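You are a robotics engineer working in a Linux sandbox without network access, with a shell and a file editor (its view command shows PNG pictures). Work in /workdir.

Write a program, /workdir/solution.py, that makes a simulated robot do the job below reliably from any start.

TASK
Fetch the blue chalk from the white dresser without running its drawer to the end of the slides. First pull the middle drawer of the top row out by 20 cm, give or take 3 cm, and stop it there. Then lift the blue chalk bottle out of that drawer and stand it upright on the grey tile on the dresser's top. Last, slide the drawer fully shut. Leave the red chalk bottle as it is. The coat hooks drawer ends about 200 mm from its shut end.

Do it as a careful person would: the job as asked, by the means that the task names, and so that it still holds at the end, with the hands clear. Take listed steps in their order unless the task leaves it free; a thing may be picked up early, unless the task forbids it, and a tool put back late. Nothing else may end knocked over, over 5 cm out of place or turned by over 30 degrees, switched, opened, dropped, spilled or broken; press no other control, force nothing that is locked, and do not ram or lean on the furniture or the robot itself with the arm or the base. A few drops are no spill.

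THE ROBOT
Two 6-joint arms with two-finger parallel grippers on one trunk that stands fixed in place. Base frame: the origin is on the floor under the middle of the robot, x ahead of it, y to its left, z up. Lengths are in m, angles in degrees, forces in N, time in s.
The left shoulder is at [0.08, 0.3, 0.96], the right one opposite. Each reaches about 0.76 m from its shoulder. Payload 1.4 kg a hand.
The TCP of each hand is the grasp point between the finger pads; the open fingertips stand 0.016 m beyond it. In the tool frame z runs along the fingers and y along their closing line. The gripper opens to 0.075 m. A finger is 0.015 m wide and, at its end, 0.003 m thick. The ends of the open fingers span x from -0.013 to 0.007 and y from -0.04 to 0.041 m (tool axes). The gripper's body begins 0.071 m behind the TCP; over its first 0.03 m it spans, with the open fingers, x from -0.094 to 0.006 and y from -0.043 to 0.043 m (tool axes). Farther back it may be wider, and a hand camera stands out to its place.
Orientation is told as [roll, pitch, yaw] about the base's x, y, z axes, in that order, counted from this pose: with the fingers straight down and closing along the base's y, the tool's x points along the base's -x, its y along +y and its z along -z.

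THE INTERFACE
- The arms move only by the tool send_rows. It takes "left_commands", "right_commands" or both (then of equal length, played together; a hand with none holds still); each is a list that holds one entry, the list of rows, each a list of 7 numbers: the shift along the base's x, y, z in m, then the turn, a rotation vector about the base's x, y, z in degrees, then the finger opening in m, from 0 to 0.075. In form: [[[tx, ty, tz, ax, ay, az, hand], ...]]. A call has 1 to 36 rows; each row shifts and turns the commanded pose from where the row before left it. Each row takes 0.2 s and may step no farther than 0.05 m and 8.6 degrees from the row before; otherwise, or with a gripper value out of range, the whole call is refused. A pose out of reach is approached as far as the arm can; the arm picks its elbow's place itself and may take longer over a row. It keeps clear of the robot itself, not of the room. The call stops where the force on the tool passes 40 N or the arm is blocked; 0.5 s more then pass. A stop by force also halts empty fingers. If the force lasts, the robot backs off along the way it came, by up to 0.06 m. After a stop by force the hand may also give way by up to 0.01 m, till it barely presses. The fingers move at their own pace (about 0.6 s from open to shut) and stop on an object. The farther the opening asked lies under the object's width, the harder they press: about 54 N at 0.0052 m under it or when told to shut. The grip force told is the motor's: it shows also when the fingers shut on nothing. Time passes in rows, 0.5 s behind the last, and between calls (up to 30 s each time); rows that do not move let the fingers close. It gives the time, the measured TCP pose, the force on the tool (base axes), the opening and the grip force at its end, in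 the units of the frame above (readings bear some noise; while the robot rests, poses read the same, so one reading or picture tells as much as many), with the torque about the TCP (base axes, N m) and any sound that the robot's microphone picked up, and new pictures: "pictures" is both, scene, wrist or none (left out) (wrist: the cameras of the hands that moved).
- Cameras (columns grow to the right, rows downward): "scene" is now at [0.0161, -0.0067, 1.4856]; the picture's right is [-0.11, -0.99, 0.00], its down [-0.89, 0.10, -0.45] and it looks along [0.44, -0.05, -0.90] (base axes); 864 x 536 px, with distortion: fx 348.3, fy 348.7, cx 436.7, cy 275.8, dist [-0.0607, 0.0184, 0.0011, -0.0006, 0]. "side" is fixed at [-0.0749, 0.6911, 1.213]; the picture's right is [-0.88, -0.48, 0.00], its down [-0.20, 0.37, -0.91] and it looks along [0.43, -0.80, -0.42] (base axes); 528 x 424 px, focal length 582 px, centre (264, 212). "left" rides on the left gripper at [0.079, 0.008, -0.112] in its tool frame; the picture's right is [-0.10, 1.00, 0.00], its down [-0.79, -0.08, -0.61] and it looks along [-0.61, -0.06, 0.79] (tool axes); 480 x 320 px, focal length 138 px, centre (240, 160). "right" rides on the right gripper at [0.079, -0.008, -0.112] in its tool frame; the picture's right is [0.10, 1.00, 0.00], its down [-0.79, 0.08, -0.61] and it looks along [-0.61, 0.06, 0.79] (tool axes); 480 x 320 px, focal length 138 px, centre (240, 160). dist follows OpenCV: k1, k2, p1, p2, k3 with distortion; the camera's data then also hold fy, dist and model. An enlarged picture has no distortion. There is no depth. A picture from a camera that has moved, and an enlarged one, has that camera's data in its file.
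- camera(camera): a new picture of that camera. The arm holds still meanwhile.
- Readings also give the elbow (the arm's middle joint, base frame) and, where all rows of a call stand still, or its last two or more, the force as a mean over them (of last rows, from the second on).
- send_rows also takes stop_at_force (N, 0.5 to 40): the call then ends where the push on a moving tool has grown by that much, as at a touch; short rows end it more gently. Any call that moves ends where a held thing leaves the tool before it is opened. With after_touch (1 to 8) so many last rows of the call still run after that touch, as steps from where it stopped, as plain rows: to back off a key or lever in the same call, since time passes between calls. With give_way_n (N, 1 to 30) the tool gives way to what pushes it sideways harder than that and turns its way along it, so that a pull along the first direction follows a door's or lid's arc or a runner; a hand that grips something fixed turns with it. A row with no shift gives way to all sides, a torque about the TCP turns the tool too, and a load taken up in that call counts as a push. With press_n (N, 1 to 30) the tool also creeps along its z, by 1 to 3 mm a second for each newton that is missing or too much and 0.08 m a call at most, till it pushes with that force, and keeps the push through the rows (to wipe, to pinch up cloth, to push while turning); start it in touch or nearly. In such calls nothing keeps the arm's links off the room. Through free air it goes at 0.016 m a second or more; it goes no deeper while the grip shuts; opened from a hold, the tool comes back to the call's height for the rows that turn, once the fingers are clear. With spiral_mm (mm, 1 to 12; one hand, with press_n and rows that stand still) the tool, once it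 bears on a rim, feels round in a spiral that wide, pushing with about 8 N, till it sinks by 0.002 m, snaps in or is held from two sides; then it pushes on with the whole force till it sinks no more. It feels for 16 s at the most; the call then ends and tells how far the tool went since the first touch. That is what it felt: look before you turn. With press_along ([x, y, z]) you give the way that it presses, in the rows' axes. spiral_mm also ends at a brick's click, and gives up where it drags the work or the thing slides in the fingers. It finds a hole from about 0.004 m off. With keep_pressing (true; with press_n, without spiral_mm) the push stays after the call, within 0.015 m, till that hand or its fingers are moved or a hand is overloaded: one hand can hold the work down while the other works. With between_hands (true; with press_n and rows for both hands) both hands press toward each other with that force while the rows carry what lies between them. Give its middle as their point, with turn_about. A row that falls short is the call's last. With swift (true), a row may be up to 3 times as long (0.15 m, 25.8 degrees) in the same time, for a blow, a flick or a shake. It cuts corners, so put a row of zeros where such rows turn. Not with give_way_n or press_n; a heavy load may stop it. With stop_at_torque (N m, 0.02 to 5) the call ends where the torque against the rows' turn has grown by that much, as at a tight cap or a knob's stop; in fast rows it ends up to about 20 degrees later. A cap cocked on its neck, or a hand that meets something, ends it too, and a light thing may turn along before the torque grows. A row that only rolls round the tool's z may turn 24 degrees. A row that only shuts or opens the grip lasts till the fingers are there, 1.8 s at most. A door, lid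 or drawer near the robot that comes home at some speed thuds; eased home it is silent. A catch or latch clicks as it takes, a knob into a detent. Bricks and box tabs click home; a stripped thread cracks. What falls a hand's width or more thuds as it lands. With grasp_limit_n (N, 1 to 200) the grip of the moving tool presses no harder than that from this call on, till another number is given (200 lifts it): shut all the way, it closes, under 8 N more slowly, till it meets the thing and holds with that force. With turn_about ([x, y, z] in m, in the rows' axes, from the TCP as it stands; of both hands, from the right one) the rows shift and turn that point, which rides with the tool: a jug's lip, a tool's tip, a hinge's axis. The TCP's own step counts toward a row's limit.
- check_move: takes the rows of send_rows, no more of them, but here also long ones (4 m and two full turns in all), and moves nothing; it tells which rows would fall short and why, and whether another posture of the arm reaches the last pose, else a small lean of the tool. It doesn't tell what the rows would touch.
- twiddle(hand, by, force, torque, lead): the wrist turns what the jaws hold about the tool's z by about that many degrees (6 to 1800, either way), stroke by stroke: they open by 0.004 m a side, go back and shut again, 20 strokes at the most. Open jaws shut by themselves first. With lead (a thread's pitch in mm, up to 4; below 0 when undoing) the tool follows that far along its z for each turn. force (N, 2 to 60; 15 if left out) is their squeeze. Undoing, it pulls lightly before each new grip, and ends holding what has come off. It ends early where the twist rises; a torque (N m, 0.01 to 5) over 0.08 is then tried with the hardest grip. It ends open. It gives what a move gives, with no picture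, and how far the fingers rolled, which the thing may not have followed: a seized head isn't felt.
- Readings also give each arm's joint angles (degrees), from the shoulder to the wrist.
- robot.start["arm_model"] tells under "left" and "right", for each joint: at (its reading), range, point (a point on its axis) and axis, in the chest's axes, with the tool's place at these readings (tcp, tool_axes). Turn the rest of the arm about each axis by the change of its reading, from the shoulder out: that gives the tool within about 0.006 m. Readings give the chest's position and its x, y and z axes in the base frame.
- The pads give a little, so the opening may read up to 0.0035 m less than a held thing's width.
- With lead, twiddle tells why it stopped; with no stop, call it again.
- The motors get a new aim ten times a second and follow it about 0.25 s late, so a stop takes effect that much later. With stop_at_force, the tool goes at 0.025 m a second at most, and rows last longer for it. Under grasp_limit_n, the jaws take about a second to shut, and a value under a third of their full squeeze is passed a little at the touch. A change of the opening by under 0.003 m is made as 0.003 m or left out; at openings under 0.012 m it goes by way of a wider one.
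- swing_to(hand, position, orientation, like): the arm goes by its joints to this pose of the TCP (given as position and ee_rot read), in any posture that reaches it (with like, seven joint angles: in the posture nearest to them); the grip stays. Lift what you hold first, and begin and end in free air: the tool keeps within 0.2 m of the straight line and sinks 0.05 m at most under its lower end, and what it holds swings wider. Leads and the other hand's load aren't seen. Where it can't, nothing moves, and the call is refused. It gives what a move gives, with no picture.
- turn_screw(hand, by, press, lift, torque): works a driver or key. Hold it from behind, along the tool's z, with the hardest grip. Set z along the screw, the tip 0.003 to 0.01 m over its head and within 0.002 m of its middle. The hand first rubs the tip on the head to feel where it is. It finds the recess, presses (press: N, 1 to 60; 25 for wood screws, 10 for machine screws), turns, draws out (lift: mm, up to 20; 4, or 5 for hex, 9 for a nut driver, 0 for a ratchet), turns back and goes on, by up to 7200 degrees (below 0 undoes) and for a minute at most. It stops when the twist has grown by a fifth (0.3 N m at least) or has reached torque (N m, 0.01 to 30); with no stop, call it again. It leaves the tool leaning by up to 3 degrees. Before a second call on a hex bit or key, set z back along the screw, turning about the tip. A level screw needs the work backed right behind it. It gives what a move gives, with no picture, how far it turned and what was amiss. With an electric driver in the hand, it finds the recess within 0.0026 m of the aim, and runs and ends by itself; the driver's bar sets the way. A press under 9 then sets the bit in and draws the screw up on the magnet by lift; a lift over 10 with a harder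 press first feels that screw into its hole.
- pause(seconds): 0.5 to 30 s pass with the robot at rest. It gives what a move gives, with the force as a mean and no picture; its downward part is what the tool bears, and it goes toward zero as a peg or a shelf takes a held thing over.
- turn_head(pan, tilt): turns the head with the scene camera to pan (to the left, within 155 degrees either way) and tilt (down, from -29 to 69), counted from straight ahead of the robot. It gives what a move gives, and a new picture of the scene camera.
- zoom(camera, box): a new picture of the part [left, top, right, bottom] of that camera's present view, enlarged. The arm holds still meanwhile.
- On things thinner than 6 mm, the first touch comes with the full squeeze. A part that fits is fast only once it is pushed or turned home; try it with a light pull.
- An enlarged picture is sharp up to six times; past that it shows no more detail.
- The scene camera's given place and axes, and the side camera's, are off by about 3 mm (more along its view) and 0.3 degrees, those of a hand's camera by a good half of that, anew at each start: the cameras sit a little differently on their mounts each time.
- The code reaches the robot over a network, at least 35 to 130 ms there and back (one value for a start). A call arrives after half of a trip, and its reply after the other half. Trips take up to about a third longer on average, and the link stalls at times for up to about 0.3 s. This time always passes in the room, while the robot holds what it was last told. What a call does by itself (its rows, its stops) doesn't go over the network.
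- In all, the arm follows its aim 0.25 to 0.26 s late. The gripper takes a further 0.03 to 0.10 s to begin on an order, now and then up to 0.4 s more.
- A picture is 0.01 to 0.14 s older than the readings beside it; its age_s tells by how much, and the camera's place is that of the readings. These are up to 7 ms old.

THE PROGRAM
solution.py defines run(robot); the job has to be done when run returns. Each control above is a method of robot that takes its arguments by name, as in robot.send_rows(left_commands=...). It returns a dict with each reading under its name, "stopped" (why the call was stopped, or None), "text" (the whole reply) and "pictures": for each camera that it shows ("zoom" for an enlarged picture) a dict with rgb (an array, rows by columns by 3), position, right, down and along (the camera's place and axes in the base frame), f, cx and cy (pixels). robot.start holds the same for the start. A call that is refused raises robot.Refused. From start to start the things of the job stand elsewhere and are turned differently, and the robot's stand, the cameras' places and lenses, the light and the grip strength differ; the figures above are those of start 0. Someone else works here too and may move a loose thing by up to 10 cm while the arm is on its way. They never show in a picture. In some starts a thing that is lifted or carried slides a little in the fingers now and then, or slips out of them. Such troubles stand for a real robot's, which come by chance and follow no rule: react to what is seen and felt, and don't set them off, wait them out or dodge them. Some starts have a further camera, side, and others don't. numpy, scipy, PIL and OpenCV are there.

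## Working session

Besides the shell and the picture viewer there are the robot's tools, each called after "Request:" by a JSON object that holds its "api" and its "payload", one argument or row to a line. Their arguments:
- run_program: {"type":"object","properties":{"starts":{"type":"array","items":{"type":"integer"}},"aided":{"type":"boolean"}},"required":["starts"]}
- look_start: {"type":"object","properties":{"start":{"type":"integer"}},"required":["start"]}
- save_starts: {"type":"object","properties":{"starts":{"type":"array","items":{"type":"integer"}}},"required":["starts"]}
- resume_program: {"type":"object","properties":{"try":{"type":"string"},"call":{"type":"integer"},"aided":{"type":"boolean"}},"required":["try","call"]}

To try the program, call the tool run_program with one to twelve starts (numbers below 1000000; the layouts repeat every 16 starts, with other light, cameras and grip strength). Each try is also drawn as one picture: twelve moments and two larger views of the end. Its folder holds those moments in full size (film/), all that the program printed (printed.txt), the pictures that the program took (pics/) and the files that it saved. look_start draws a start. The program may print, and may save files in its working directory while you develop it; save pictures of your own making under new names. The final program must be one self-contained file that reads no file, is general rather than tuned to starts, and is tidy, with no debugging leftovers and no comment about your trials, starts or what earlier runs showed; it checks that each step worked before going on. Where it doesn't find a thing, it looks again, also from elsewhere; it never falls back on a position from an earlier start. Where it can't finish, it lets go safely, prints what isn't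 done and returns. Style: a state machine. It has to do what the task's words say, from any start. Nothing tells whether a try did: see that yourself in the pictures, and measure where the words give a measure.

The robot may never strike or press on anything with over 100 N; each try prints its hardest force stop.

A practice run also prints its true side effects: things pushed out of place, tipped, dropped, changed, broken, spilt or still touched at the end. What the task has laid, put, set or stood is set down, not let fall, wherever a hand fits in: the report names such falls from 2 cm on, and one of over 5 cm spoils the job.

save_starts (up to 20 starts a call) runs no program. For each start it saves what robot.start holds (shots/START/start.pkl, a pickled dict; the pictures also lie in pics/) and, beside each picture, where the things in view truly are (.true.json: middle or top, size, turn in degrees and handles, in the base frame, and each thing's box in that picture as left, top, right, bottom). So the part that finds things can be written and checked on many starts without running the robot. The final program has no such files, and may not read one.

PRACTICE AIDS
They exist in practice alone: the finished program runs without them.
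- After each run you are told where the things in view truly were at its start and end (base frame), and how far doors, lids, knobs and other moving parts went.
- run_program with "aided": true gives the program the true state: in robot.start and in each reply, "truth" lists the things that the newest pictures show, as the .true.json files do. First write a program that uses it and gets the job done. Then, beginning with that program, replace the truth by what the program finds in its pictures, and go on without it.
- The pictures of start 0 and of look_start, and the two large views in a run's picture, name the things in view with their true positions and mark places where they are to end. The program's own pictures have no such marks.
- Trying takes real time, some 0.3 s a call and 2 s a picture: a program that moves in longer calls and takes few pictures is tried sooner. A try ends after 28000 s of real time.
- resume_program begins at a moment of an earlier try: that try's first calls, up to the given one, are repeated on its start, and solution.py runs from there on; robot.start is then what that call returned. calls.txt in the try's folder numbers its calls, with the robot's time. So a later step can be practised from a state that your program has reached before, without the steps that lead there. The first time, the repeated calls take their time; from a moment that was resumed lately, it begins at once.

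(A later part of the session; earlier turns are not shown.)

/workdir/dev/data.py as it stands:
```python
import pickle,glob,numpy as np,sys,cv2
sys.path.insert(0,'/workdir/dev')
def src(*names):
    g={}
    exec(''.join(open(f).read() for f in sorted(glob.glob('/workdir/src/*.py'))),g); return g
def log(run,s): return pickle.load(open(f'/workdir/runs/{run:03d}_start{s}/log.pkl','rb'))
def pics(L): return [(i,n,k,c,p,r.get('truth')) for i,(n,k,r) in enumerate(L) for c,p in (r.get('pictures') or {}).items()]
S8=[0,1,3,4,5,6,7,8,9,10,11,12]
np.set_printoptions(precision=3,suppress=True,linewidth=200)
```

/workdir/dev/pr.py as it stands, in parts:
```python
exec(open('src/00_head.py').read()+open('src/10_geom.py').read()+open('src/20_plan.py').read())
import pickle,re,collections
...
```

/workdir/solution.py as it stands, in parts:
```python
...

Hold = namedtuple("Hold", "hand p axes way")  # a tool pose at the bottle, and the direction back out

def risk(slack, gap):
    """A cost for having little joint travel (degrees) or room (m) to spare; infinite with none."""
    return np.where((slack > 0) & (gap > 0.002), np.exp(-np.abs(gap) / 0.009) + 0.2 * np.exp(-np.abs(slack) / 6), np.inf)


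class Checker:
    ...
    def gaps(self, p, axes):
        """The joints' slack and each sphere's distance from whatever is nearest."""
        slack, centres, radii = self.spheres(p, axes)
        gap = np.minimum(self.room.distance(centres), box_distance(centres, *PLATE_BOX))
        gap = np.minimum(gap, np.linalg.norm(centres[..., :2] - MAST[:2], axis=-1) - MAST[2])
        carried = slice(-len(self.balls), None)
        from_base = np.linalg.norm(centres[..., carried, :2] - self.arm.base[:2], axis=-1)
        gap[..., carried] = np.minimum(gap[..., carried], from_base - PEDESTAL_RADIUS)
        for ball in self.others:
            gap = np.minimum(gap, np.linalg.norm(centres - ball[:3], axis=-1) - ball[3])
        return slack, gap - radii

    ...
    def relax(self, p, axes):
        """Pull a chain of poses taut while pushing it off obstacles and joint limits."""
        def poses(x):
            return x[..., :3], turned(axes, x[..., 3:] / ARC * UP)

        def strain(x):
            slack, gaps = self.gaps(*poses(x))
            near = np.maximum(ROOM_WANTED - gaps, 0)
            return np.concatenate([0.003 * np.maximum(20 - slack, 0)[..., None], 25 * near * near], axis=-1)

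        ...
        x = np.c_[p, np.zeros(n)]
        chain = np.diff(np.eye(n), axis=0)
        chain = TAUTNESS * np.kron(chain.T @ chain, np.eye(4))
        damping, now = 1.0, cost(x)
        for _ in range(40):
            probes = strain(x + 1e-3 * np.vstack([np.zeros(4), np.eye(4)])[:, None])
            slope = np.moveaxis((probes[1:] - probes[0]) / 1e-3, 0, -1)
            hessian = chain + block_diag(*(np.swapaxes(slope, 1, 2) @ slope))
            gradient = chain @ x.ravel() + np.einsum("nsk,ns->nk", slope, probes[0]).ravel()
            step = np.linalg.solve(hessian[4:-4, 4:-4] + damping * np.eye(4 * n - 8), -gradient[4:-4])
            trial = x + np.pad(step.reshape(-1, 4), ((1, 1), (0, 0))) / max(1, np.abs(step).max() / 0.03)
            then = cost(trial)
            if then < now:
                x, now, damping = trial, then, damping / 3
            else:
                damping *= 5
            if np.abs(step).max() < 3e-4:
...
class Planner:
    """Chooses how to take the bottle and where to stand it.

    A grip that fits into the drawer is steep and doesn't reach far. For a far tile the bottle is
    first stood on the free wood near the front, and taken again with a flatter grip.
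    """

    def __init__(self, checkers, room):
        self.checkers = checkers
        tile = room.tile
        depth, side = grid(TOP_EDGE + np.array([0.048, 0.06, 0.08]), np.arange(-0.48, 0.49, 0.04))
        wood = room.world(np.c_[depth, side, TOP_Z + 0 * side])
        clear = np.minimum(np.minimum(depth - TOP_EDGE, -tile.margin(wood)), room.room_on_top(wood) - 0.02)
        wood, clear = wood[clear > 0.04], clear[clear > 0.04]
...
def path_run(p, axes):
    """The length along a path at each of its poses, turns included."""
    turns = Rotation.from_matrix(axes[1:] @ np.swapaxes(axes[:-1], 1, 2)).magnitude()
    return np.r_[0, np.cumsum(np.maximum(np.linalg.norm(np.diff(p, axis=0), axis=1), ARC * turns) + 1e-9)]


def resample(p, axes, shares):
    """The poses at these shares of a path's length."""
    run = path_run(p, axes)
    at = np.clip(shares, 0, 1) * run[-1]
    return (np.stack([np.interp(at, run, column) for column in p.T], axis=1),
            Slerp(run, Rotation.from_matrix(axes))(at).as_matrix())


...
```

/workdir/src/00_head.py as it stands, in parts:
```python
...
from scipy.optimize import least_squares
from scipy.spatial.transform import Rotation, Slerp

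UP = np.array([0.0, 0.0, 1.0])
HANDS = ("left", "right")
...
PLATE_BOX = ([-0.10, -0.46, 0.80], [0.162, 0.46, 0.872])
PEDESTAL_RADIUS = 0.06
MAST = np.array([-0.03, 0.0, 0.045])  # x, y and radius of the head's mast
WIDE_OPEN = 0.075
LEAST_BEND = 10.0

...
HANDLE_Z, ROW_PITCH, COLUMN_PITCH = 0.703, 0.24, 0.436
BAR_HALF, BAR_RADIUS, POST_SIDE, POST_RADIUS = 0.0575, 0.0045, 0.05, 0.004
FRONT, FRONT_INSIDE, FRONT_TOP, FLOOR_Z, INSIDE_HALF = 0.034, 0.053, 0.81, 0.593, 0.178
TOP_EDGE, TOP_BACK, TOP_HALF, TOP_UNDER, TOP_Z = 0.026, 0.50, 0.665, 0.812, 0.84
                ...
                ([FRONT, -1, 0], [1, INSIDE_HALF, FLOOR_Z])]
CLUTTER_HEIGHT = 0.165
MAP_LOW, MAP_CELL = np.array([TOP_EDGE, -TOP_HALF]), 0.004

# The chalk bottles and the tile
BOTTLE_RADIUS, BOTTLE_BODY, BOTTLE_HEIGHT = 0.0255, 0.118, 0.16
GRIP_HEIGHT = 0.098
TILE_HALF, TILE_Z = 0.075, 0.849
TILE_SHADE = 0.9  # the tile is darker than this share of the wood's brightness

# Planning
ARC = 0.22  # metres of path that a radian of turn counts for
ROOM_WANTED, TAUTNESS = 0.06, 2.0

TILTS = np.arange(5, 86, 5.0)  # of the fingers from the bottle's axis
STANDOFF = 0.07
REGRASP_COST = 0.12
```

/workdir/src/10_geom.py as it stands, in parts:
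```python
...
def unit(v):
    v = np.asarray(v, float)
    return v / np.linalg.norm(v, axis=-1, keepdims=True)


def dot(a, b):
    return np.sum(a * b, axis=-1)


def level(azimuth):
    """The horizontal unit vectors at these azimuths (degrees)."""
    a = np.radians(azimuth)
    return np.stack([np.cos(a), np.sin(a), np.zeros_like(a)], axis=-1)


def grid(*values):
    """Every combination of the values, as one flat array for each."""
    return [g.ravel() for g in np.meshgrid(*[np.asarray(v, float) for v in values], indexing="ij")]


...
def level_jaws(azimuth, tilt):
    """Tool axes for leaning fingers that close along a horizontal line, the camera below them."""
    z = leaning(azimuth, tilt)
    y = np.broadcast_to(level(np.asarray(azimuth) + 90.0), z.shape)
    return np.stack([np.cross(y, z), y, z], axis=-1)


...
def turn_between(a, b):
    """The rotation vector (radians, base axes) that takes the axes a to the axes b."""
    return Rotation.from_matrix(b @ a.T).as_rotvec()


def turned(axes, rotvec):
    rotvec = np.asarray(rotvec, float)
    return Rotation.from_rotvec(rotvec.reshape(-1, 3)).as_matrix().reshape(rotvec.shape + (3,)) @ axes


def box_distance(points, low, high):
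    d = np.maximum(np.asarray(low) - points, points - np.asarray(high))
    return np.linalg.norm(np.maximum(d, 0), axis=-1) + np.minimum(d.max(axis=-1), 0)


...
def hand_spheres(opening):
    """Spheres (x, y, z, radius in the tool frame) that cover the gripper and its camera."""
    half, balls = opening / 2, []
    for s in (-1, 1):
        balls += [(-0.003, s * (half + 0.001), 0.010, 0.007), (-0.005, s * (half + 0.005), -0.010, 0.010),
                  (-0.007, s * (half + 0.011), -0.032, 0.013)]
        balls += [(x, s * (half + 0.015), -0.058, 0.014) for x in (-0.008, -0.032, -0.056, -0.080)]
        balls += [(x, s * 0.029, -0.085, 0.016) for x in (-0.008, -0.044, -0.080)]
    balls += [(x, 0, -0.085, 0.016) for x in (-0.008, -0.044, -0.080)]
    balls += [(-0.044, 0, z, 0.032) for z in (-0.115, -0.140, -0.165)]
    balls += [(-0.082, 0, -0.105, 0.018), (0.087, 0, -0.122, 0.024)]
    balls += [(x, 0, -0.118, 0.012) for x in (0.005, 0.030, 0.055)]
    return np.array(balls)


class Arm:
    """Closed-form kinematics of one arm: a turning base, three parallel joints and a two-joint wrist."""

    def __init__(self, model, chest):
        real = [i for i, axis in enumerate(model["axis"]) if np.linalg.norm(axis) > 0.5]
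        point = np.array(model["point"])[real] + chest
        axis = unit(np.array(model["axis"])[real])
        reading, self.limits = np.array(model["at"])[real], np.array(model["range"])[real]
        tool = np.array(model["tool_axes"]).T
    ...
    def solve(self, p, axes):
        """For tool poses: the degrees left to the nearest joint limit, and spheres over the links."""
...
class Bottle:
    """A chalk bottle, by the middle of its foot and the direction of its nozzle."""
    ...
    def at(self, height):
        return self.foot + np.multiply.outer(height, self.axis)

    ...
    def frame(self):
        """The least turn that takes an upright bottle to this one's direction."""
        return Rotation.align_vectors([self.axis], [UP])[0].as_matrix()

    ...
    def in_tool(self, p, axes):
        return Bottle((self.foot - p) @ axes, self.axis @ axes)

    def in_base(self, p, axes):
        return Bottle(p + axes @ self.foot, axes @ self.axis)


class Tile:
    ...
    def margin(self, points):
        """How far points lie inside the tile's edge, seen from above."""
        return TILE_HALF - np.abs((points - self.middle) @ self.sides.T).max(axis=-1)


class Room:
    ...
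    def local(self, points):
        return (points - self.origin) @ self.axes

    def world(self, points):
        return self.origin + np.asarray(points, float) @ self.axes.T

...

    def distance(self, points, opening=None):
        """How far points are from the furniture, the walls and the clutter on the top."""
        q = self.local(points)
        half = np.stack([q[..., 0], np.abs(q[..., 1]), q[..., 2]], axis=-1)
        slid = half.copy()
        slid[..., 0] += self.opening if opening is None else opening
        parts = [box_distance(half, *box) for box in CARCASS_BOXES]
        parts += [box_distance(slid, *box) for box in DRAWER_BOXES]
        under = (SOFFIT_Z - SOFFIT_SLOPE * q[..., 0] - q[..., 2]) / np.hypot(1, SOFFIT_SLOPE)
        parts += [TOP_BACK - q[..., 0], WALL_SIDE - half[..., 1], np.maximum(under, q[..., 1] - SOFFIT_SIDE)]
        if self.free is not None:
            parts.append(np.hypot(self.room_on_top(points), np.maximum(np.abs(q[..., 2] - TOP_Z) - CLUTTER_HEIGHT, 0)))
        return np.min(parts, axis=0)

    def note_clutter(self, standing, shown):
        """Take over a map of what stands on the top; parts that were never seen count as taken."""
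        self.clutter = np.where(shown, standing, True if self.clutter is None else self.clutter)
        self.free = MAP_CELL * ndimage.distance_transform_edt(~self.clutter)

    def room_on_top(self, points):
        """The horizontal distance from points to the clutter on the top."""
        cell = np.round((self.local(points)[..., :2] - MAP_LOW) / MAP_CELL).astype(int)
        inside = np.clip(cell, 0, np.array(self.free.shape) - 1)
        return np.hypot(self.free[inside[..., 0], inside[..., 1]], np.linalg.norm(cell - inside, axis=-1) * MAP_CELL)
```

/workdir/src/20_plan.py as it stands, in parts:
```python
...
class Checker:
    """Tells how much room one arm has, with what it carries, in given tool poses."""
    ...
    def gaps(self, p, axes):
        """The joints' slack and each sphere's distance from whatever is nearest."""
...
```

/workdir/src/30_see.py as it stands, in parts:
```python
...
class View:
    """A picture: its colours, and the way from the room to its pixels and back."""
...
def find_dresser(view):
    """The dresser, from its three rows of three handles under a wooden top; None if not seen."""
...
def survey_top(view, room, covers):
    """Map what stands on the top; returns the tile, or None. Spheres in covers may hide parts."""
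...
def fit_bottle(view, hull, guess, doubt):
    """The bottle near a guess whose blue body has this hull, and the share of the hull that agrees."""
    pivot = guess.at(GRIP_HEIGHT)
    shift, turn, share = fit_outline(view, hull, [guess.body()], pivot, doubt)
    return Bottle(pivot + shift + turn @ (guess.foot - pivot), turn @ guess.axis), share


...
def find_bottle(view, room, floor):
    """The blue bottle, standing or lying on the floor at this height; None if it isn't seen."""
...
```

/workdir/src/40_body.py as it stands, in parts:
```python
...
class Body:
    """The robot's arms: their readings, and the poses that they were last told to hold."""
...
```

View /workdir/dev/a.png

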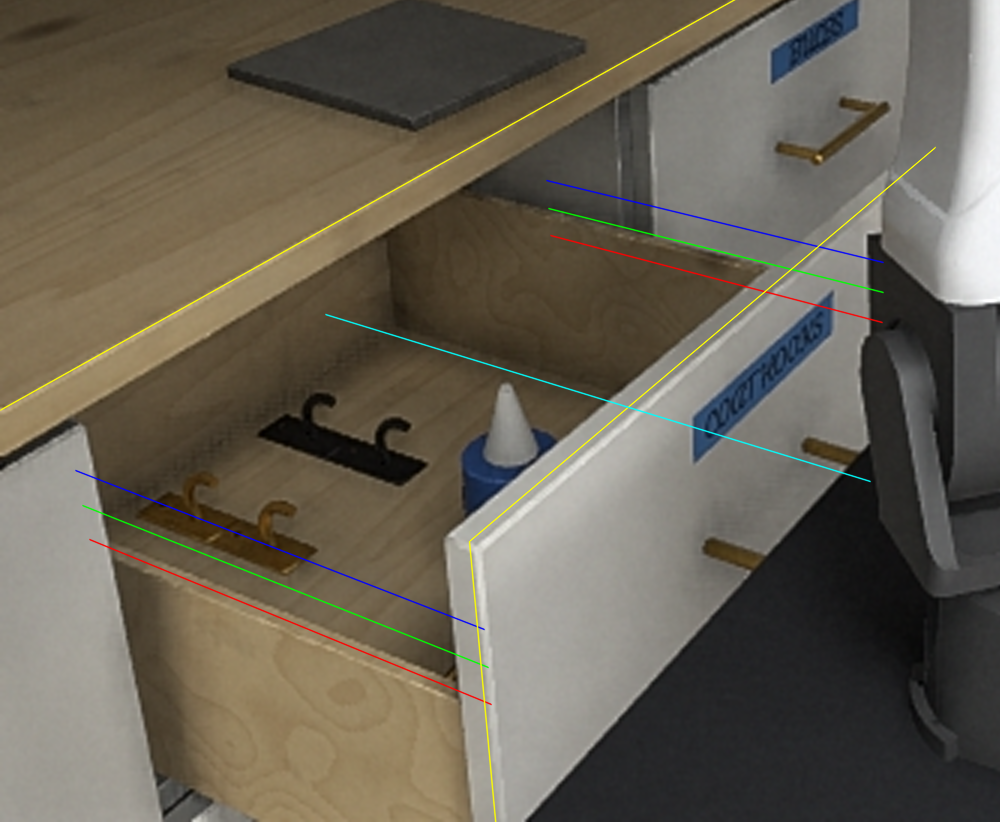

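View /workdir/dev/b.png

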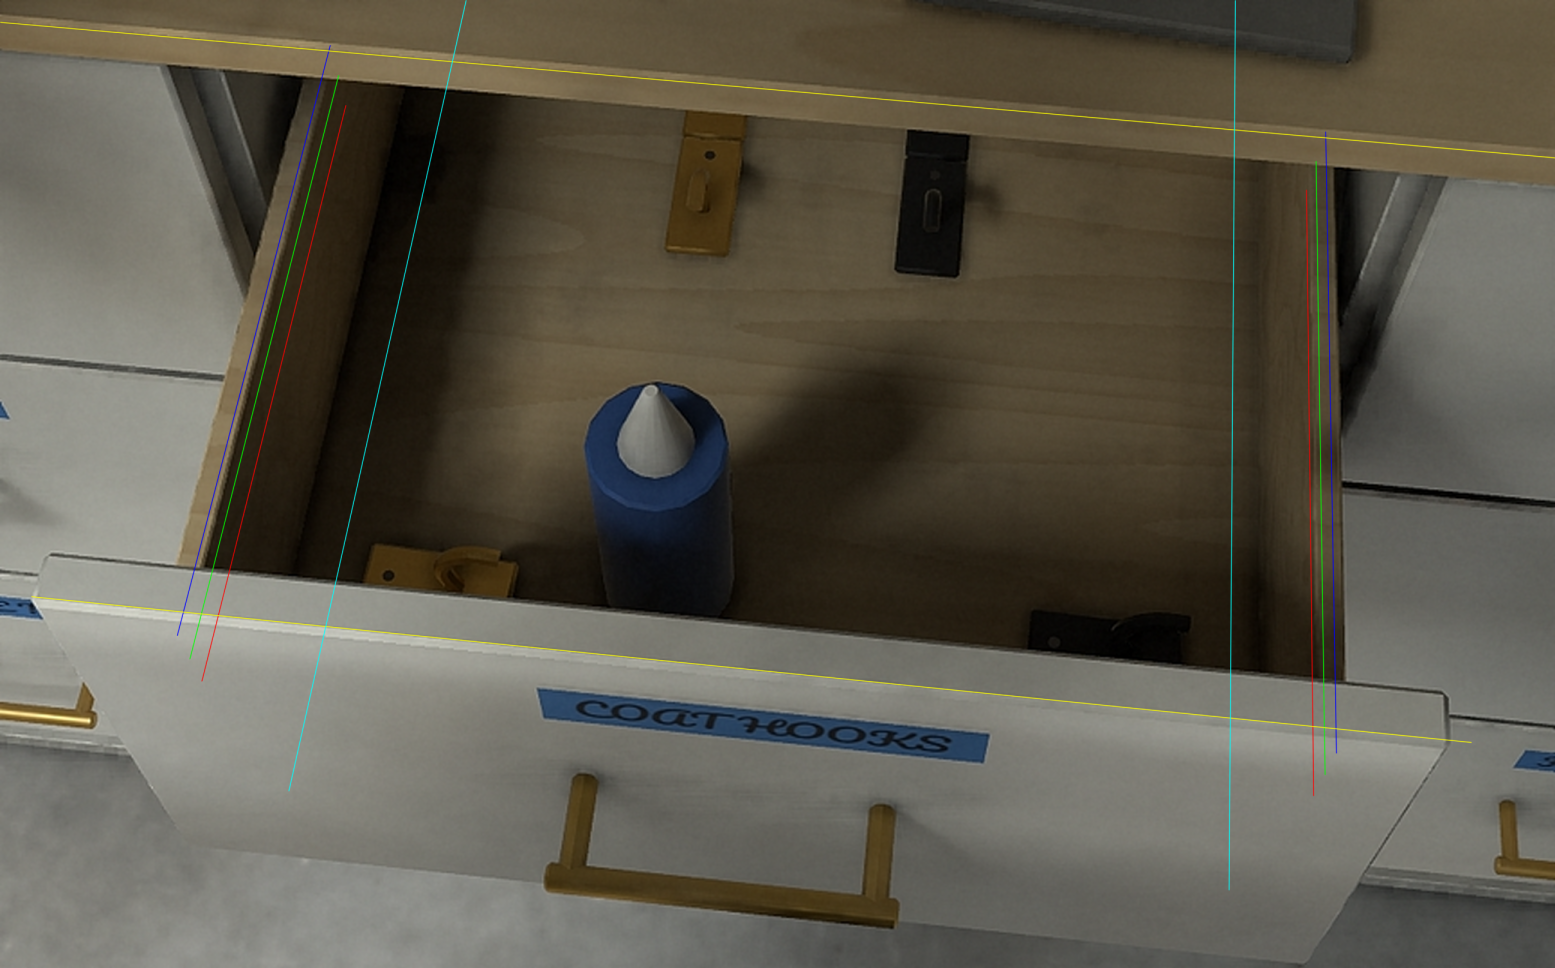

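```bash
cd /workdir && python3 - <<'EOF'
import re
s=open('src/00_head.py').read()
a=s.index('FRONT, FRONT_INSIDE'); b=s.index('CLUTTER_HEIGHT')
s=s[:a]+'''FRONT, FRONT_INSIDE, FRONT_TOP = 0.034, 0.053, 0.809
FLOOR_Z, RIM_Z, INSIDE_HALF, BOARD = 0.593, 0.717, 0.191, 0.013  # the wooden box behind the front
TOP_EDGE, TOP_BACK, TOP_HALF, TOP_UNDER, TOP_Z, RAIL_UNDER = 0.026, 0.50, 0.665, 0.82, 0.84, 0.80
WALL_SIDE = 0.76
SOFFIT_SIDE, SOFFIT_Z, SOFFIT_SLOPE = -0.26, 1.255, 0.33  # the sloping ceiling over the right part
CARCASS_BOXES = [([TOP_EDGE, -1, TOP_UNDER], [1, TOP_HALF, TOP_Z]),
                 ([FRONT_INSIDE, -1, RAIL_UNDER], [1, TOP_HALF, TOP_Z]),
                 ([FRONT, INSIDE_HALF + BOARD, 0], [1, TOP_HALF, TOP_Z]),
                 ([-BAR_RADIUS, COLUMN_PITCH - BAR_HALF, 0], [1, COLUMN_PITCH + BAR_HALF, HANDLE_Z + BAR_RADIUS])]
DRAWER_BOXES = [([FRONT, -1, 0], [FRONT_INSIDE, COLUMN_PITCH / 2, FRONT_TOP]),
                ([FRONT, -1, 0], [FRONT_INSIDE + BOARD, INSIDE_HALF, RIM_Z]),
                ([FRONT, INSIDE_HALF, 0], [1, INSIDE_HALF + BOARD, RIM_Z]),
                ([FRONT, -1, 0], [1, INSIDE_HALF, FLOOR_Z])]
'''+s[b:]
open('src/00_head.py','w').write(s)
s=open('src/10_geom.py').read()
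a=s.index('    half, balls = opening / 2, []'); b=s.index('class Arm')
s=s[:a]+'''    half, balls = opening / 2, []
    for s in (-1, 1):
        balls += [(-0.003, s * (half - 0.004), 0.008, 0.009), (-0.004, s * (half + 0.001), -0.022, 0.011)]
        balls += [(x, s * (half + 0.009), -0.044, 0.011) for x in (-0.004, -0.04)]
        balls += [(x, s * (half + 0.016), -0.062, 0.011) for x in np.linspace(-0.003, -0.085, 6)]
        balls += [(x, s * 0.032, -0.088, 0.013) for x in np.linspace(-0.005, -0.083, 4)]
    balls += [(x, 0, -0.086, 0.015) for x in (-0.008, -0.080)]
    balls += [(-0.044, 0, z, 0.032) for z in (-0.115, -0.140, -0.165)]
    balls += [(-0.082, 0, -0.105, 0.018), (0.087, 0, -0.122, 0.02)]
    balls += [(x, 0, -0.12, 0.008) for x in np.linspace(0, 0.06, 5)]
    return np.array(balls)


'''+s[b:]
open('src/10_geom.py','w').write(s)
EOF
cat > dev/p8.py <<'EOF'
from data import *; import kin,time
g=src(); globals().update(g)
class R: pass
op=float(sys.argv[1])
for s in S8:
    L=log(8,s); P=pics(L)[-8:]; r=R(); r.start=L[0][2]; b=Body(r)
    room=find_dresser(View(P[0][4])); room.opening=.2
    bo=find_bottle(View(P[7][4]),room,FLOOR_Z)
    o=min(op,.205) if room.origin[0]<.48 and room.yaw<10 else op
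    bo.foot-=room.inward*(o-.2); room.opening=o
    print(s,room.origin,room.local(bo.foot))
    az,ti,hh=grid(np.arange(-180,180,7.5),np.arange(-60,86,5),[.07,.085,.1,.114])
    ok=(.16-hh)*np.cos(np.radians(ti))<.066; az,ti,hh=az[ok],ti[ok],hh[ok]
    for h in HANDS:
        c=Checker(b.arms[h],room,.068,[]); ax=level_jaws(az,ti); p=bo.at(hh)+0*ax[...,0]
        sl,gp=c.gaps(p,ax); m=np.where(sl>2,gp.min(-1),-1)
        o=[]
        for lo,hi in((-60,-25),(-20,0),(5,20),(25,40),(45,60),(65,85)):
            i=np.argmax(np.where((ti>=lo)&(ti<=hi),m,-2)); o.append(f"az{az[i]:.0f},t{ti[i]:.0f},h{hh[i]*1000:.0f}: {m[i]*1000:.0f} #{gp[i].argmin()-9}" if m[i]>-.005 else '-')
        print('   ',h[0],' | '.join(o))
EOF
python3 dev/p8.py .215
```

```text
0 [0.468 0.055 0.   ] [-0.054  0.041  0.593]
    l az-90,t-35,h100: 22 #-8 | az-105,t-5,h114: 15 #-8 | az-82,t20,h114: 22 #-8 | az-68,t30,h100: 24 #23 | az68,t45,h114: 12 #34 | az-90,t85,h114: -3 #-6
    r az-75,t-50,h70: 9 #-8 | az-68,t0,h114: 1 #-8 | az90,t20,h114: 28 #9 | az75,t25,h100: 28 #13 | az82,t45,h100: 25 #9 | az90,t65,h114: 20 #-8
1 [ 0.561  0.046 -0.   ] [-0.042  0.044  0.593]
    l az-112,t-25,h114: 13 #9 | az-120,t-15,h114: 17 #9 | az-82,t20,h114: 15 #-8 | az-60,t35,h100: 16 #34 | az60,t45,h100: 14 #34 | az-60,t65,h114: 0 #34
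    r - | - | - | az68,t40,h85: 26 #-8 | az68,t50,h85: 30 #9 | az82,t65,h100: 17 #-8
3 [0.466 0.054 0.   ] [-0.025 -0.042  0.593]
    l az82,t-60,h70: 16 #9 | az-120,t-20,h114: 13 #34 | az-98,t20,h114: 12 #26 | az-60,t40,h85: 16 #27 | az-68,t55,h85: 20 #-6 | az-75,t65,h100: 12 #-6
    r az128,t-25,h114: 4 #23 | az120,t-20,h114: 13 #34 | az98,t15,h114: 12 #-8 | az52,t30,h85: 13 #13 | az-52,t45,h100: 4 #34 | az60,t65,h114: 1 #-6
4 [0.514 0.055 0.   ] [-0.093 -0.044  0.593]
    l az68,t-60,h70: 16 #9 | az-68,t-5,h114: 15 #4 | az-68,t5,h114: 11 #4 | az-90,t25,h114: 8 #4 | az-98,t60,h114: 10 #9 | az-98,t65,h114: 11 #2
    r az-82,t-25,h114: 11 #9 | az-68,t-5,h114: 15 #4 | az-68,t5,h114: 11 #4 | az90,t25,h114: 8 #18 | az112,t45,h114: -2 #34 | az105,t85,h100: 2 #34
5 [0.515 0.013 0.   ] [-0.097 -0.059  0.593]
    l az68,t-50,h85: 14 #14 | az60,t-5,h114: 15 #18 | az68,t5,h114: 7 #18 | az-90,t40,h114: 4 #9 | az-105,t60,h114: 7 #-8 | az-112,t70,h70: 9 #-8
    r az-82,t-25,h114: 8 #9 | az60,t-5,h114: 13 #-8 | az68,t5,h114: 7 #18 | az90,t25,h114: 4 #18 | - | -
6 [ 0.457 -0.047  0.   ] [-0.085 -0.001  0.593]
    l az68,t-50,h70: 16 #14 | az68,t-5,h114: 13 #18 | az68,t5,h114: 9 #18 | az-90,t40,h114: 6 #9 | az-98,t60,h114: 8 #9 | az-98,t65,h114: 9 #9
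    r az-75,t-55,h114: 12 #-8 | az-60,t0,h114: 11 #34 | az68,t5,h114: 9 #18 | az90,t25,h114: 6 #18 | az98,t55,h114: 7 #23 | az105,t85,h114: 10 #18
7 [ 0.563 -0.054  0.   ] [-0.107 -0.031  0.593]
    l az68,t-50,h100: 4 #14 | az68,t-20,h114: 6 #14 | - | - | az-112,t55,h114: -0 #9 | az-112,t75,h85: 3 #0
    r az-68,t-40,h100: 5 #0 | az-52,t-5,h114: 9 #34 | az-8,t5,h114: 4 #39 | - | az120,t55,h85: 2 #23 | az112,t65,h100: 3 #14
8 [ 0.509 -0.007 -0.   ] [-0.017  0.005  0.593]
    l az-135,t-30,h114: 12 #9 | az-135,t-20,h114: -1 #34 | az-98,t10,h114: 8 #-8 | az-52,t40,h85: 12 #27 | az-52,t45,h70: 21 #-8 | az-75,t70,h100: 11 #-6
    r az135,t-30,h114: 12 #23 | az135,t-20,h114: -2 #34 | az98,t10,h114: 8 #-8 | az52,t40,h85: 12 #13 | az52,t45,h70: 21 #-8 | az75,t70,h100: 12 #-6
9 [ 0.522  0.005 -0.   ] [-0.003  0.036  0.593]
    l az-135,t-45,h114: 23 #-7 | az90,t0,h114: -3 #30 | az-105,t15,h114: -2 #34 | az-38,t40,h85: 9 #27 | az45,t60,h70: 21 #34 | az45,t70,h85: 24 #-7
    r az150,t-35,h114: 12 #34 | - | - | az38,t40,h85: 9 #13 | az45,t50,h70: 19 #-6 | az68,t65,h85: 14 #-8
10 [0.441 0.364 0.   ] [ 0.027 -0.067  0.593]
    l az-105,t-50,h114: 14 #34 | - | - | - | az75,t60,h70: 23 #9 | az75,t65,h70: 23 #34
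    r - | - | - | - | - | -
11 [ 0.562 -0.058 -0.   ] [-0.032 -0.015  0.593]
    l - | - | - | az-60,t40,h85: 21 #27 | az-68,t50,h85: 26 #-8 | az-75,t65,h100: 12 #-6
    r az120,t-25,h114: 13 #23 | az120,t-20,h114: 19 #23 | az90,t20,h114: 12 #-8 | az60,t40,h85: 16 #-8 | az60,t45,h85: 23 #-8 | az75,t65,h100: 12 #-8
12 [ 0.565  0.056 -0.   ] [-0.043  0.02   0.593]
    l az98,t-45,h85: 10 #-8 | az-120,t-10,h114: 17 #9 | az-82,t20,h114: 16 #-8 | az-68,t35,h100: 18 #23 | az-68,t45,h100: 14 #34 | az-68,t65,h114: 13 #-6
    r az-82,t-50,h70: 11 #-8 | - | - | az68,t40,h85: 27 #-8 | az68,t45,h85: 29 #34 | az82,t65,h100: 17 #-8
```

```bash
cd /workdir && cp -r src dev/src_old && python3 - <<'EOF'
s=open('src/00_head.py').read()
a=s.index('# The chalk bottles and the tile')
s=s[:a]+'''# The chalk bottles and the tile
BOTTLE_RADIUS, BOTTLE_BODY, BOTTLE_HEIGHT = 0.0255, 0.118, 0.16
TILE_HALF, TILE_Z = 0.075, 0.849
TILE_SHADE = 0.9  # the tile is darker than this share of the wood's brightness

# Grips on the bottle: the fingers' tilt from its axis and their height over its foot
GRIPS = np.array([(tilt, height) for tilt in range(-10, 91, 5) for height in (0.072, 0.085, 0.099, 0.112)
                  if (BOTTLE_HEIGHT - height) * np.cos(np.radians(tilt)) < PALM - 0.008])
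GRIP_COST = np.where(GRIPS[:, 1] > BOTTLE_BODY - 0.01, 0.06, 0.0)
REGRASP_COST = 0.15
AROUND_BOTTLE, AROUND_BAR = 0.069, 0.034  # finger openings
STANDOFF, HOVER = 0.06, 0.04

# The drawer's travel
OPEN_LEAST, OPEN_MOST, OPEN_WISHED, SHUT_WITHIN = 0.18, 0.223, 0.212, 0.002

# Paths
ARC = 0.22  # metres of path that a radian of turn counts for
ROOM_WANTED, TAUTNESS = 0.06, 2.0


'''
s=s.replace("WIDE_OPEN = 0.075\n","WIDE_OPEN, PALM = 0.075, 0.071\n")
open('src/00_head.py','w').write(s)
EOF
cat > src/20_plan.py <<'EOF'


# --------------------------------------------------------------------------- planning

Hold = namedtuple("Hold", "hand p axes way")  # a tool pose at a thing, and the direction back out
Path = namedtuple("Path", "p axes gap")  # tool poses, and the room that each has


def path_run(p, axes):
    """The length along a path at each of its poses, turns included."""
    turns = Rotation.from_matrix(axes[1:] @ np.swapaxes(axes[:-1], 1, 2)).magnitude()
    return np.r_[0, np.cumsum(np.maximum(np.linalg.norm(np.diff(p, axis=0), axis=1), ARC * turns) + 1e-9)]


def resample(p, axes, shares):
    """The poses at these shares of a path's length."""
    run = path_run(p, axes)
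    at = np.clip(shares, 0, 1) * run[-1]
    return (np.stack([np.interp(at, run, column) for column in p.T], axis=1),
            Slerp(run, Rotation.from_matrix(axes))(at).as_matrix())


def through(poses, spacing, most=1000):
    """Evenly spaced poses on the straight lines through the given ones."""
    p, axes = (np.array(part) for part in zip(*poses))
    return resample(p, axes, np.linspace(0, 1, int(np.clip(path_run(p, axes)[-1] / spacing, 4, most))))


def risk(slack, gap):
    """A cost for having little joint travel (degrees) or room (m) to spare; infinite with none."""
    return np.where((slack > 0) & (gap > 0), np.exp(-np.abs(gap) / 0.009) + 0.2 * np.exp(-np.abs(slack) / 6), np.inf)


class Checker:
    """Tells how much room one arm has, with what it carries, and finds paths for it."""

    def __init__(self, arm, room, opening, others=(), load=None):
        self.arm, self.room, self.others = arm, room, others
        self.balls = hand_spheres(opening) if load is None else np.vstack([hand_spheres(opening), load])

    def spheres(self, p, axes):
        slack, centres, radii = self.arm.solve(p, axes)
        carried = p[..., None, :] + self.balls[:, :3] @ np.swapaxes(axes, -1, -2)
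        return slack, np.concatenate([centres, carried], axis=-2), np.r_[radii, self.balls[:, 3]]

    def gaps(self, p, axes):
        """The joints' slack and each sphere's distance from whatever is nearest."""
        slack, centres, radii = self.spheres(p, axes)
        x, y, z = np.moveaxis(centres, -1, 0)
        gap = np.minimum(self.room.distance(centres), box_distance(x, y, z, *PLATE_BOX))
        gap = np.minimum(gap, np.hypot(x - MAST[0], y - MAST[1]) - MAST[2])
        carried = np.s_[..., -len(self.balls):]
        from_base = np.hypot(x[carried] - self.arm.base[0], y[carried] - self.arm.base[1])
        gap[carried] = np.minimum(gap[carried], from_base - PEDESTAL_RADIUS)
        if len(self.others):
            apart = cdist(centres.reshape(-1, 3), self.others[:, :3]) - self.others[:, 3]
            gap = np.minimum(gap, apart.min(axis=1).reshape(gap.shape))
        return slack, gap - radii

    def margins(self, p, axes):
        slack, gaps = self.gaps(p, axes)
        return slack, gaps.min(axis=-1)

    def holds(self, p, axes, axis):
        """For tool poses at a bottle with this axis: the cost of each, and its best way in and out."""
        cost, way = np.full(len(p), np.inf), np.zeros_like(p)
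        kept = np.flatnonzero(self.arm.solve(p, axes)[0] > 0)
        at_bottle = risk(*self.margins(p[kept], axes[kept]))
        kept, at_bottle = kept[at_bottle < np.inf], at_bottle[at_bottle < np.inf]
        p, axes = p[kept], axes[kept]
        for slant in np.radians([0, 30, 60, 85]):
            out = axis * np.cos(slant) + np.cross(axis, axes[..., 1]) * np.sin(slant)
            on_way = [risk(*self.margins(p + out * STANDOFF * share, axes)) for share in (0.5, 1)]
            total = np.maximum(at_bottle, np.max(on_way, axis=0)) + 0.2 * on_way[1] + 0.05 * (1 + dot(out, axes[..., 2]))
            better = total < cost[kept]
            cost[kept[better]], way[kept[better]] = total[better], out[better]
        return cost, way

    def straight(self, *poses):
        p, axes = through(poses, 0.004)
        return Path(p, axes, self.margins(p, axes)[1])

    def way_up(self, p, axes):
        """Poses that lead from this one, between the drawer's front and the top, to over the top."""
        rise = TILE_Z + HOVER - ((p + self.balls[:, :3] @ axes.T)[:, 2] - self.balls[:, 3]).min()
        if rise <= 0:
            return [(p, axes)]
        shift, swing = grid(np.arange(-0.09, 0.051, 0.01), [0, -15, 15, -30, 30])
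        foot, turns = p + np.outer(shift, self.room.inward), turned(axes, np.outer(np.radians(swing), UP))
        shaft = foot[:, None] + np.outer(np.linspace(min(rise, 0.015), rise, 14), UP)
        slack, gap = self.margins(shaft, np.repeat(turns[:, None], 14, axis=1))
        rating = np.minimum(gap, 0.03).min(axis=1) + 0.0003 * np.minimum(slack, 10).min(axis=1)
        best = np.argmax(rating - 0.05 * np.abs(shift) - 0.0001 * np.abs(swing))
        return [(p, axes), (shaft[best, 0], turns[best]), (shaft[best, -1], turns[best])]

    def route(self, start, goal):
        """A clear path from one pose to another, or None.

        Rough paths are relaxed in turn till one keeps nearly as much room as its ends allow;
        else the roomiest is taken.
        """
        up, down = self.way_up(*start), self.way_up(*goal)[::-1]
        middle = (up[-1][0] + down[0][0]) / 2 - self.arm.base
        azimuth = np.degrees(np.arctan2(middle[1], middle[0]))
        tilt = np.mean([np.degrees(np.arccos(-axes[2, 2])) for _, axes in (start, goal)])
        ahead = level_jaws(azimuth, tilt)
        near = self.arm.base + level(azimuth) * (0.28 + 0.2 * np.sin(np.radians(tilt)))
        guesses = [up + [(self.arm.base + middle, ahead)] + down, up + [(near + 0.08 * UP, ahead)] + down]
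        if np.linalg.norm(turn_between(start[1], goal[1])) < 2:
            guesses.insert(0, up + down)
            guesses.insert(0 if np.linalg.norm(goal[0] - start[0]) < 0.15 else 3, [start, goal])

        ends = np.array([start[0], goal[0]])
        end_slack, end_gap = self.margins(ends, np.array([start[1], goal[1]]))
        best, best_rating = None, 0.0
        for guess in guesses:
            p, axes = through(zip(*self.relax(*through(guess, 0.016, 60))), 0.004)
            slack, gap = self.margins(p, axes)
            fair_gap = np.minimum((end_gap - 0.003 + 0.15 * cdist(p, ends)).min(axis=1), 0.02)
            rating = min(1 + (gap - fair_gap).min() / 0.016, 1 + (slack.min() - min(end_slack.min() - 2, 4)) / 4)
            if rating > best_rating:
                best, best_rating = Path(p, axes, gap), rating
            if rating >= 0.9:
                break
        return best

    def relax(self, p, axes):
        """Pull a chain of poses taut while pushing it off obstacles and joint limits."""
        def poses(x):
            return x[..., :3], turned(axes, (x[..., 3:] - heading) / ARC * UP)

        def strain(x):
            slack, gaps = self.gaps(*poses(x))
            near = np.maximum(ROOM_WANTED - gaps, 0)
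            return np.concatenate([0.004 * np.maximum(20 - slack, 0)[..., None], 400 * near ** 3], axis=-1)

        def cost(x):
            return np.sum(strain(x) ** 2) + TAUTNESS * np.sum(np.diff(x, axis=0) ** 2)

        n = len(p)
        heading = ARC * np.r_[0, np.cumsum(turn_between(axes[:-1], axes[1:])[:, 2])][:, None]
        x = np.c_[p, heading]
        chain = np.diff(np.eye(n), axis=0)
        chain = TAUTNESS * np.kron(chain.T @ chain, np.eye(4))
        damping, now = 1.0, cost(x)
        for _ in range(40):
            probes = strain(x + 1e-3 * np.vstack([np.zeros(4), np.eye(4)])[:, None])
            slope = np.moveaxis((probes[1:] - probes[0]) / 1e-3, 0, -1)
            hessian = chain + block_diag(*(np.swapaxes(slope, 1, 2) @ slope))
            gradient = chain @ x.ravel() + np.einsum("nsk,ns->nk", slope, probes[0]).ravel()
            step = np.linalg.solve(hessian[4:-4, 4:-4] + damping * np.eye(4 * n - 8), -gradient[4:-4])
            trial = x + np.pad(step.reshape(-1, 4), ((1, 1), (0, 0))) / max(1, np.abs(step).max() / 0.02)
            then = cost(trial)
            if then < now:
                x, now, damping = trial, then, damping / 3
            else:
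                damping *= 5
            if np.abs(step).max() < 3e-4:
                break
        return poses(x)


class Planner:
    """Chooses how to take the bottle and where to stand it.

    A grip that fits into the drawer may be too steep to reach the tile. Then the bottle is first
    stood where there is more room, in the drawer or on the top, and taken again with a flatter grip.
    """

    def __init__(self, arms, room):
        self.checkers = {hand: Checker(arm, room, AROUND_BOTTLE) for hand, arm in arms.items()}
        tile = room.tile
        on_tile = np.vstack([tile.middle + np.clip((arm.base - tile.middle) @ tile.sides.T, -offset, offset) @ tile.sides
                             for arm in arms.values() for offset in np.arange(0, TILE_HALF - BOTTLE_RADIUS, 0.007)])
        depth, side = grid(TOP_EDGE + np.array([0.05, 0.075]), np.arange(-0.45, 0.46, 0.05))
        on_top = room.world(np.c_[depth, side, TOP_Z + 0 * side])
        clear = np.minimum(np.minimum(depth - TOP_EDGE, -tile.margin(on_top)), room.room_on_top(on_top) - 0.02)
        on_top, clear = on_top[clear > 0.04], clear[clear > 0.04]
        depth, side = grid(FRONT_INSIDE - room.opening + np.array([0.1, 0.125]), [-0.03, 0.03])
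        self.spots = np.vstack([on_tile, on_top, room.world(np.c_[depth, side, FLOOR_Z + 0 * side])])
        own_cost = np.exp((BOTTLE_RADIUS - np.r_[tile.margin(on_tile), clear, TILE_HALF + 0 * side]) / 0.012)

        swings = [np.arange(-120, 121, 15) if spot[2] < TOP_Z else [0, -20, 20, -40, 40] for spot in self.spots]
        self.spot_of = np.repeat(np.arange(len(swings)), [len(s) for s in swings])
        self.swing = np.concatenate(swings)
        self.stand_cost = {hand: np.full((len(GRIPS), len(self.spots)), np.inf) for hand in arms}
        for hand, table in self.stand_cost.items():
            for row, (tilt, height) in zip(table, GRIPS):
                held = Bottle(np.zeros(3), UP).in_tool(height * UP, level_jaws(0.0, tilt))
                np.minimum.at(row, self.spot_of, self.stands(hand, held)[0])

        every = np.vstack(list(self.stand_cost.values()))
        taking = every + np.tile(GRIP_COST, len(arms))[:, None] + REGRASP_COST
        final = np.arange(len(self.spots)) < len(on_tile)
        self.spot_cost = np.where(final, own_cost, np.inf)
        for _ in range(2):
            onward = (every + self.spot_cost).min(axis=1)
            self.spot_cost = own_cost + np.where(final, 0, (taking + onward[:, None]).min(axis=0))

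    def stands(self, hand, held):
        """Costs, poses and ways out for standing a held bottle upright, for each spot and swing."""
        checker, spots = self.checkers[hand], self.spots[self.spot_of]
        radial = spots - checker.arm.base
        tilt = np.degrees(np.arctan2(-held.axis[0], -held.axis[2]))
        axes = level_jaws(np.degrees(np.arctan2(radial[:, 1], radial[:, 0])) + self.swing, tilt)
        p = spots - axes @ held.foot
        cost, way = checker.holds(p, axes, UP)
        return cost + 0.0004 * np.abs(self.swing), p, axes, way

    def places(self, hand, held):
        """Holds that stand the held bottle upright: the best first, those that lead nowhere last."""
        cost, p, axes, way = self.stands(hand, held)
        cost += np.minimum(self.spot_cost[self.spot_of], 10)
        return [Hold(hand, p[i], axes[i], way[i]) for i in np.argsort(cost) if cost[i] < np.inf]

    def grasps(self, bottle):
        """Holds on the bottle that lead on to the tile, the best first."""
        grip, azimuth = grid(range(len(GRIPS)), np.arange(0, 360, 7.5))
        grip = grip.astype(int)
        p, axes = bottle.at(GRIPS[grip, 1]), bottle.frame() @ level_jaws(azimuth, GRIPS[grip, 0])
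        found = []
        for hand, checker in self.checkers.items():
            cost, way = checker.holds(p, axes, bottle.axis)
            cost += (GRIP_COST + (self.stand_cost[hand] + self.spot_cost).min(axis=1))[grip]
            cost += 0.03 * np.abs(axes[..., 1] @ unit(bottle.foot - checker.arm.base))
            found += [(cost[i], Hold(hand, p[i], axes[i], way[i])) for i in np.flatnonzero(cost < np.inf)]
        return [hold for _, hold in sorted(found, key=lambda entry: entry[0])]
EOF
python3 - <<'EOF'
s=open('/workdir/src/10_geom.py').read()
s=s.replace('''def box_distance(points, low, high):
    d = np.maximum(np.asarray(low) - points, points - np.asarray(high))
    return np.linalg.norm(np.maximum(d, 0), axis=-1) + np.minimum(d.max(axis=-1), 0)
''','''def box_distance(x, y, z, low, high):
    a, b, c = (np.maximum(lo - v, v - hi) for v, lo, hi in zip((x, y, z), low, high))
    outside = np.sqrt(np.maximum(a, 0) ** 2 + np.maximum(b, 0) ** 2 + np.maximum(c, 0) ** 2)
    return outside + np.minimum(np.maximum(np.maximum(a, b), c), 0)
''')
a=s.index('    def distance(self, points, opening=None):'); b=s.index('    def note_clutter')
s=s[:a]+'''    def distance(self, points):
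        """How far points are from the furniture, the walls and the clutter on the top."""
        depth, side, z = np.ascontiguousarray(np.moveaxis(self.local(points), -1, 0), np.float32)
        half, slid = np.abs(side), depth + np.float32(self.opening)
        parts = [box_distance(depth, half, z, *box) for box in CARCASS_BOXES]
        parts += [box_distance(slid, half, z, *box) for box in DRAWER_BOXES]
        under = (SOFFIT_Z - SOFFIT_SLOPE * depth - z) / np.hypot(1, SOFFIT_SLOPE)
        parts += [TOP_BACK - depth, WALL_SIDE - half, np.maximum(under, side - SOFFIT_SIDE)]
        if self.free is not None:
            parts.append(np.hypot(self.room_on_top(points), np.maximum(np.abs(z - TOP_Z) - CLUTTER_HEIGHT, 0)))
        return np.min(parts, axis=0).astype(float)

'''+s[b:]
s=s.replace('''        cell = np.round((self.local(points)[..., :2] - MAP_LOW) / MAP_CELL).astype(int)
        inside = np.clip(cell, 0, np.array(self.free.shape) - 1)
        return np.hypot(self.free[inside[..., 0], inside[..., 1]], np.linalg.norm(cell - inside, axis=-1) * MAP_CELL)''','''        cell = (self.local(points)[..., :2] - MAP_LOW) / MAP_CELL
        inside = np.clip(cell, 0, np.array(self.free.shape) - 1)
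        on_map = ndimage.map_coordinates(self.free, np.moveaxis(inside, -1, 0), order=1)
        return np.hypot(on_map, np.hypot(*np.moveaxis(cell - inside, -1, 0)) * MAP_CELL)''')
s=s.replace("return Rotation.from_matrix(b @ a.T).as_rotvec()","return Rotation.from_matrix(b @ np.swapaxes(a, -1, -2)).as_rotvec()")
s=s.lstrip('\n')
open('/workdir/src/10_geom.py','w').write(s)
s=open('/workdir/src/00_head.py').read()
s=s.replace("from scipy.spatial.transform","from scipy.spatial.distance import cdist\nfrom scipy.spatial.transform")
open('/workdir/src/00_head.py','w').write(s)
s=open('/workdir/src/20_plan.py').read()
s=s.replace("turns = Rotation.from_matrix(axes[1:] @ np.swapaxes(axes[:-1], 1, 2)).magnitude()","turns = np.linalg.norm(turn_between(axes[:-1], axes[1:]), axis=1)")
open('/workdir/src/20_plan.py','w').write(s)
s=open('/workdir/src/30_see.py').read()
s=s.replace("guess.at(GRIP_HEIGHT)","guess.at(BOTTLE_BODY)")
open('/workdir/src/30_see.py','w').write(s)
EOF
cat > dev/p7.py <<'EOF'
from data import *; import kin,time
g=src(); globals().update(g)
class R: pass
def desc(c,h,room):
    sl,gp=c.margins(h.p[None],h.axes[None]); z=h.axes[:,2]; y=h.axes[:,1]
    return f"{h.hand[0]} at{room.local(h.p).round(3)} az{(np.degrees(np.arctan2(y[1],y[0]))+90)%360-180:.0f} t{np.degrees(np.arctan2(-h.axes[2,0],-z[2])):.0f} way{np.degrees(np.arccos(h.way[2])):.0f} sl{sl[0]:.0f} gap{gp[0]*1000:.0f}"
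def rt(c,a,b):
    t=time.time(); p=c.route(a,b)
    if p is None: return 'NONE'
    return f"[{path_run(p.p,p.axes)[-1]:.2f}m g{p.gap.min()*1000:.0f} s{c.margins(p.p,p.axes)[0].min():.0f} {time.time()-t:.1f}s]"
def play(b,room,bo):
    t=time.time(); pl=Planner(b.arms,room); print('  plan time',round(time.time()-t,1))
    def park(h):
        s=1 if h=='left' else -1
        az=np.clip(s*(room.yaw+s*40),25,100)*s
        return b.arms[h].base+level(az)*0.24, level_jaws(az,10.)
    for k in range(4):
        gs=pl.grasps(bo)
        if not gs: print('none'); break
        h=gs[0]; held=bo.in_tool(h.p,h.axes); st=pl.places(h.hand,held)[0]; arm=b.arms[h.hand]
        r1=rt(Checker(arm,room,AROUND_BOTTLE,bo.spheres()),park(h.hand),(h.p+h.way*STANDOFF,h.axes))
        r2=rt(Checker(arm,room,.051,(),held.spheres()),(h.p+UP*.015,h.axes),(st.p+UP*HOVER,st.axes))
        bo=held.in_base(st.p,st.axes); m=room.tile.margin(bo.foot)
        r3=rt(Checker(arm,room,AROUND_BOTTLE,bo.spheres()),(st.p+st.way*STANDOFF,st.axes),park(h.hand))
        print('   ',r1,desc(pl.checkers[h.hand],h,room),r2,desc(pl.checkers[h.hand],st,room),r3,f'margin {m:.3f}')
        if m>0 and bo.foot[2]>.8: break
if __name__=='__main__':
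  for s in S8:
    L=log(8,s); P=pics(L)[-8:]; r=R(); r.start=L[0][2]; b=Body(r); b.reading=L[P[5][0]][2]
    v=View(P[5][4]); room=find_dresser(View(P[0][4])); room.opening=.2
    room.tile=survey_top(v,room,np.vstack([b.spheres(h) for h in HANDS])+[0,0,0,.02])
    bo=find_bottle(View(P[7][4]),room,FLOOR_Z)
    o=.203 if room.origin[0]<.48 and room.yaw<10 else .212
    bo.foot-=room.inward*(o-.2); room.opening=o
    print(s); play(b,room,bo)
EOF
python3 dev/p7.py
```

```text
0
  plan time 1.9
    [0.62m g21 s26 0.1s] r at[-0.052  0.041  0.692] az82 t35 way85 sl55 gap26 [0.44m g15 s-12 0.1s] r at[ 0.119 -0.12   0.948] az24 t35 way60 sl18 gap57 [0.48m g25 s26 0.0s] margin 0.068
1
  plan time 1.5
    [0.65m g19 s26 0.2s] r at[-0.039  0.044  0.692] az75 t60 way60 sl45 gap19 [0.45m g15 s-13 0.1s] r at[ 0.136 -0.077  0.948] az23 t60 way60 sl11 gap77 [0.57m g26 s26 0.0s] margin 0.054
3
  plan time 1.8
    [0.61m g15 s26 0.1s] l at[-0.023 -0.042  0.678] az-68 t50 way85 sl55 gap15 [0.51m g10 s44 0.1s] l at[0.101 0.25  0.925] az0 t50 way60 sl71 gap70 [0.31m g20 s26 0.0s] margin -0.303
    [0.34m g28 s22 0.1s] l at[0.101 0.25  0.952] az0 t85 way85 sl30 gap45 [0.37m g15 s-2 0.1s] l at[ 0.292 -0.054  0.961] az-23 t85 way60 sl10 gap25 [0.64m g33 s26 0.0s] margin 0.054
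4
  plan time 1.7
    [0.65m g18 s25 0.2s] l at[-0.09  -0.044  0.705] az-97 t65 way30 sl27 gap10 [0.54m g15 s27 0.1s] l at[0.178 0.199 0.961] az-4 t65 way60 sl54 gap74 [0.44m g32 s26 0.0s] margin 0.075
5
  plan time 1.8
    [0.67m g16 s26 0.1s] l at[-0.094 -0.059  0.705] az-97 t65 way60 sl31 gap6 [0.43m g15 s31 0.1s] l at[0.101 0.1   0.952] az-19 t65 way60 sl72 gap86 [0.46m g32 s26 0.0s] margin -0.109
    [0.63m g26 s26 0.0s] r at[0.101 0.1   0.939] az38 t65 way60 sl28 gap63 [0.26m g15 s23 0.0s] r at[ 0.198 -0.125  0.948] az16 t65 way60 sl34 gap61 [0.53m g26 s26 0.0s] margin 0.075
6
  plan time 1.9
    [0.65m g13 s23 0.2s] l at[-0.083 -0.001  0.705] az-97 t65 way0 sl33 gap8 [0.56m g15 s-10 0.1s] l at[0.256 0.082 0.961] az-22 t65 way60 sl15 gap74 [0.58m g32 s26 0.0s] margin 0.061
7
  plan time 1.5
    [0.68m g16 s21 0.1s] l at[-0.104 -0.031  0.705] az-105 t70 way30 sl23 gap2 [0.43m g11 s23 0.1s] l at[0.114 0.083 0.961] az-24 t70 way60 sl44 gap72 [0.56m g32 s26 0.0s] margin 0.075
8
  plan time 1.7
    [0.57m g7 s26 0.2s] r at[-0.014  0.005  0.692] az53 t60 way30 sl39 gap5 [0.41m g5 s30 0.2s] r at[0.11  0.047 0.948] az31 t60 way60 sl38 gap83 [0.57m g26 s26 0.0s] margin 0.075
9
  plan time 1.6
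    [0.57m g11 s8 0.8s] l at[0.    0.036 0.705] az45 t80 way0 sl6 gap17 [0.58m g15 s8 0.6s] l at[0.234 0.034 0.961] az-21 t80 way85 sl17 gap37 [0.60m g28 s26 0.1s] margin 0.061
10
  plan time 1.4
    [0.70m g9 s18 0.3s] l at[ 0.03  -0.067  0.665] az0 t55 way60 sl26 gap10 [0.61m g2 s24 0.2s] l at[ 0.274 -0.037  0.921] az21 t55 way60 sl38 gap60 [0.55m g17 s26 0.1s] margin 0.075
11
  plan time 1.5
    [0.63m g17 s26 0.2s] l at[-0.029 -0.015  0.692] az-60 t55 way30 sl48 gap15 [0.45m g11 s34 0.1s] l at[0.098 0.183 0.948] az-16 t55 way60 sl42 gap97 [0.48m g26 s26 0.0s] margin 0.075
12
  plan time 1.6
    [0.58m g14 s26 0.3s] l at[-0.04   0.02   0.692] az-68 t60 way0 sl45 gap13 [0.42m g13 s44 0.1s] l at[0.09  0.171 0.948] az-7 t60 way60 sl61 gap98 [0.42m g26 s26 0.0s] margin 0.075
```

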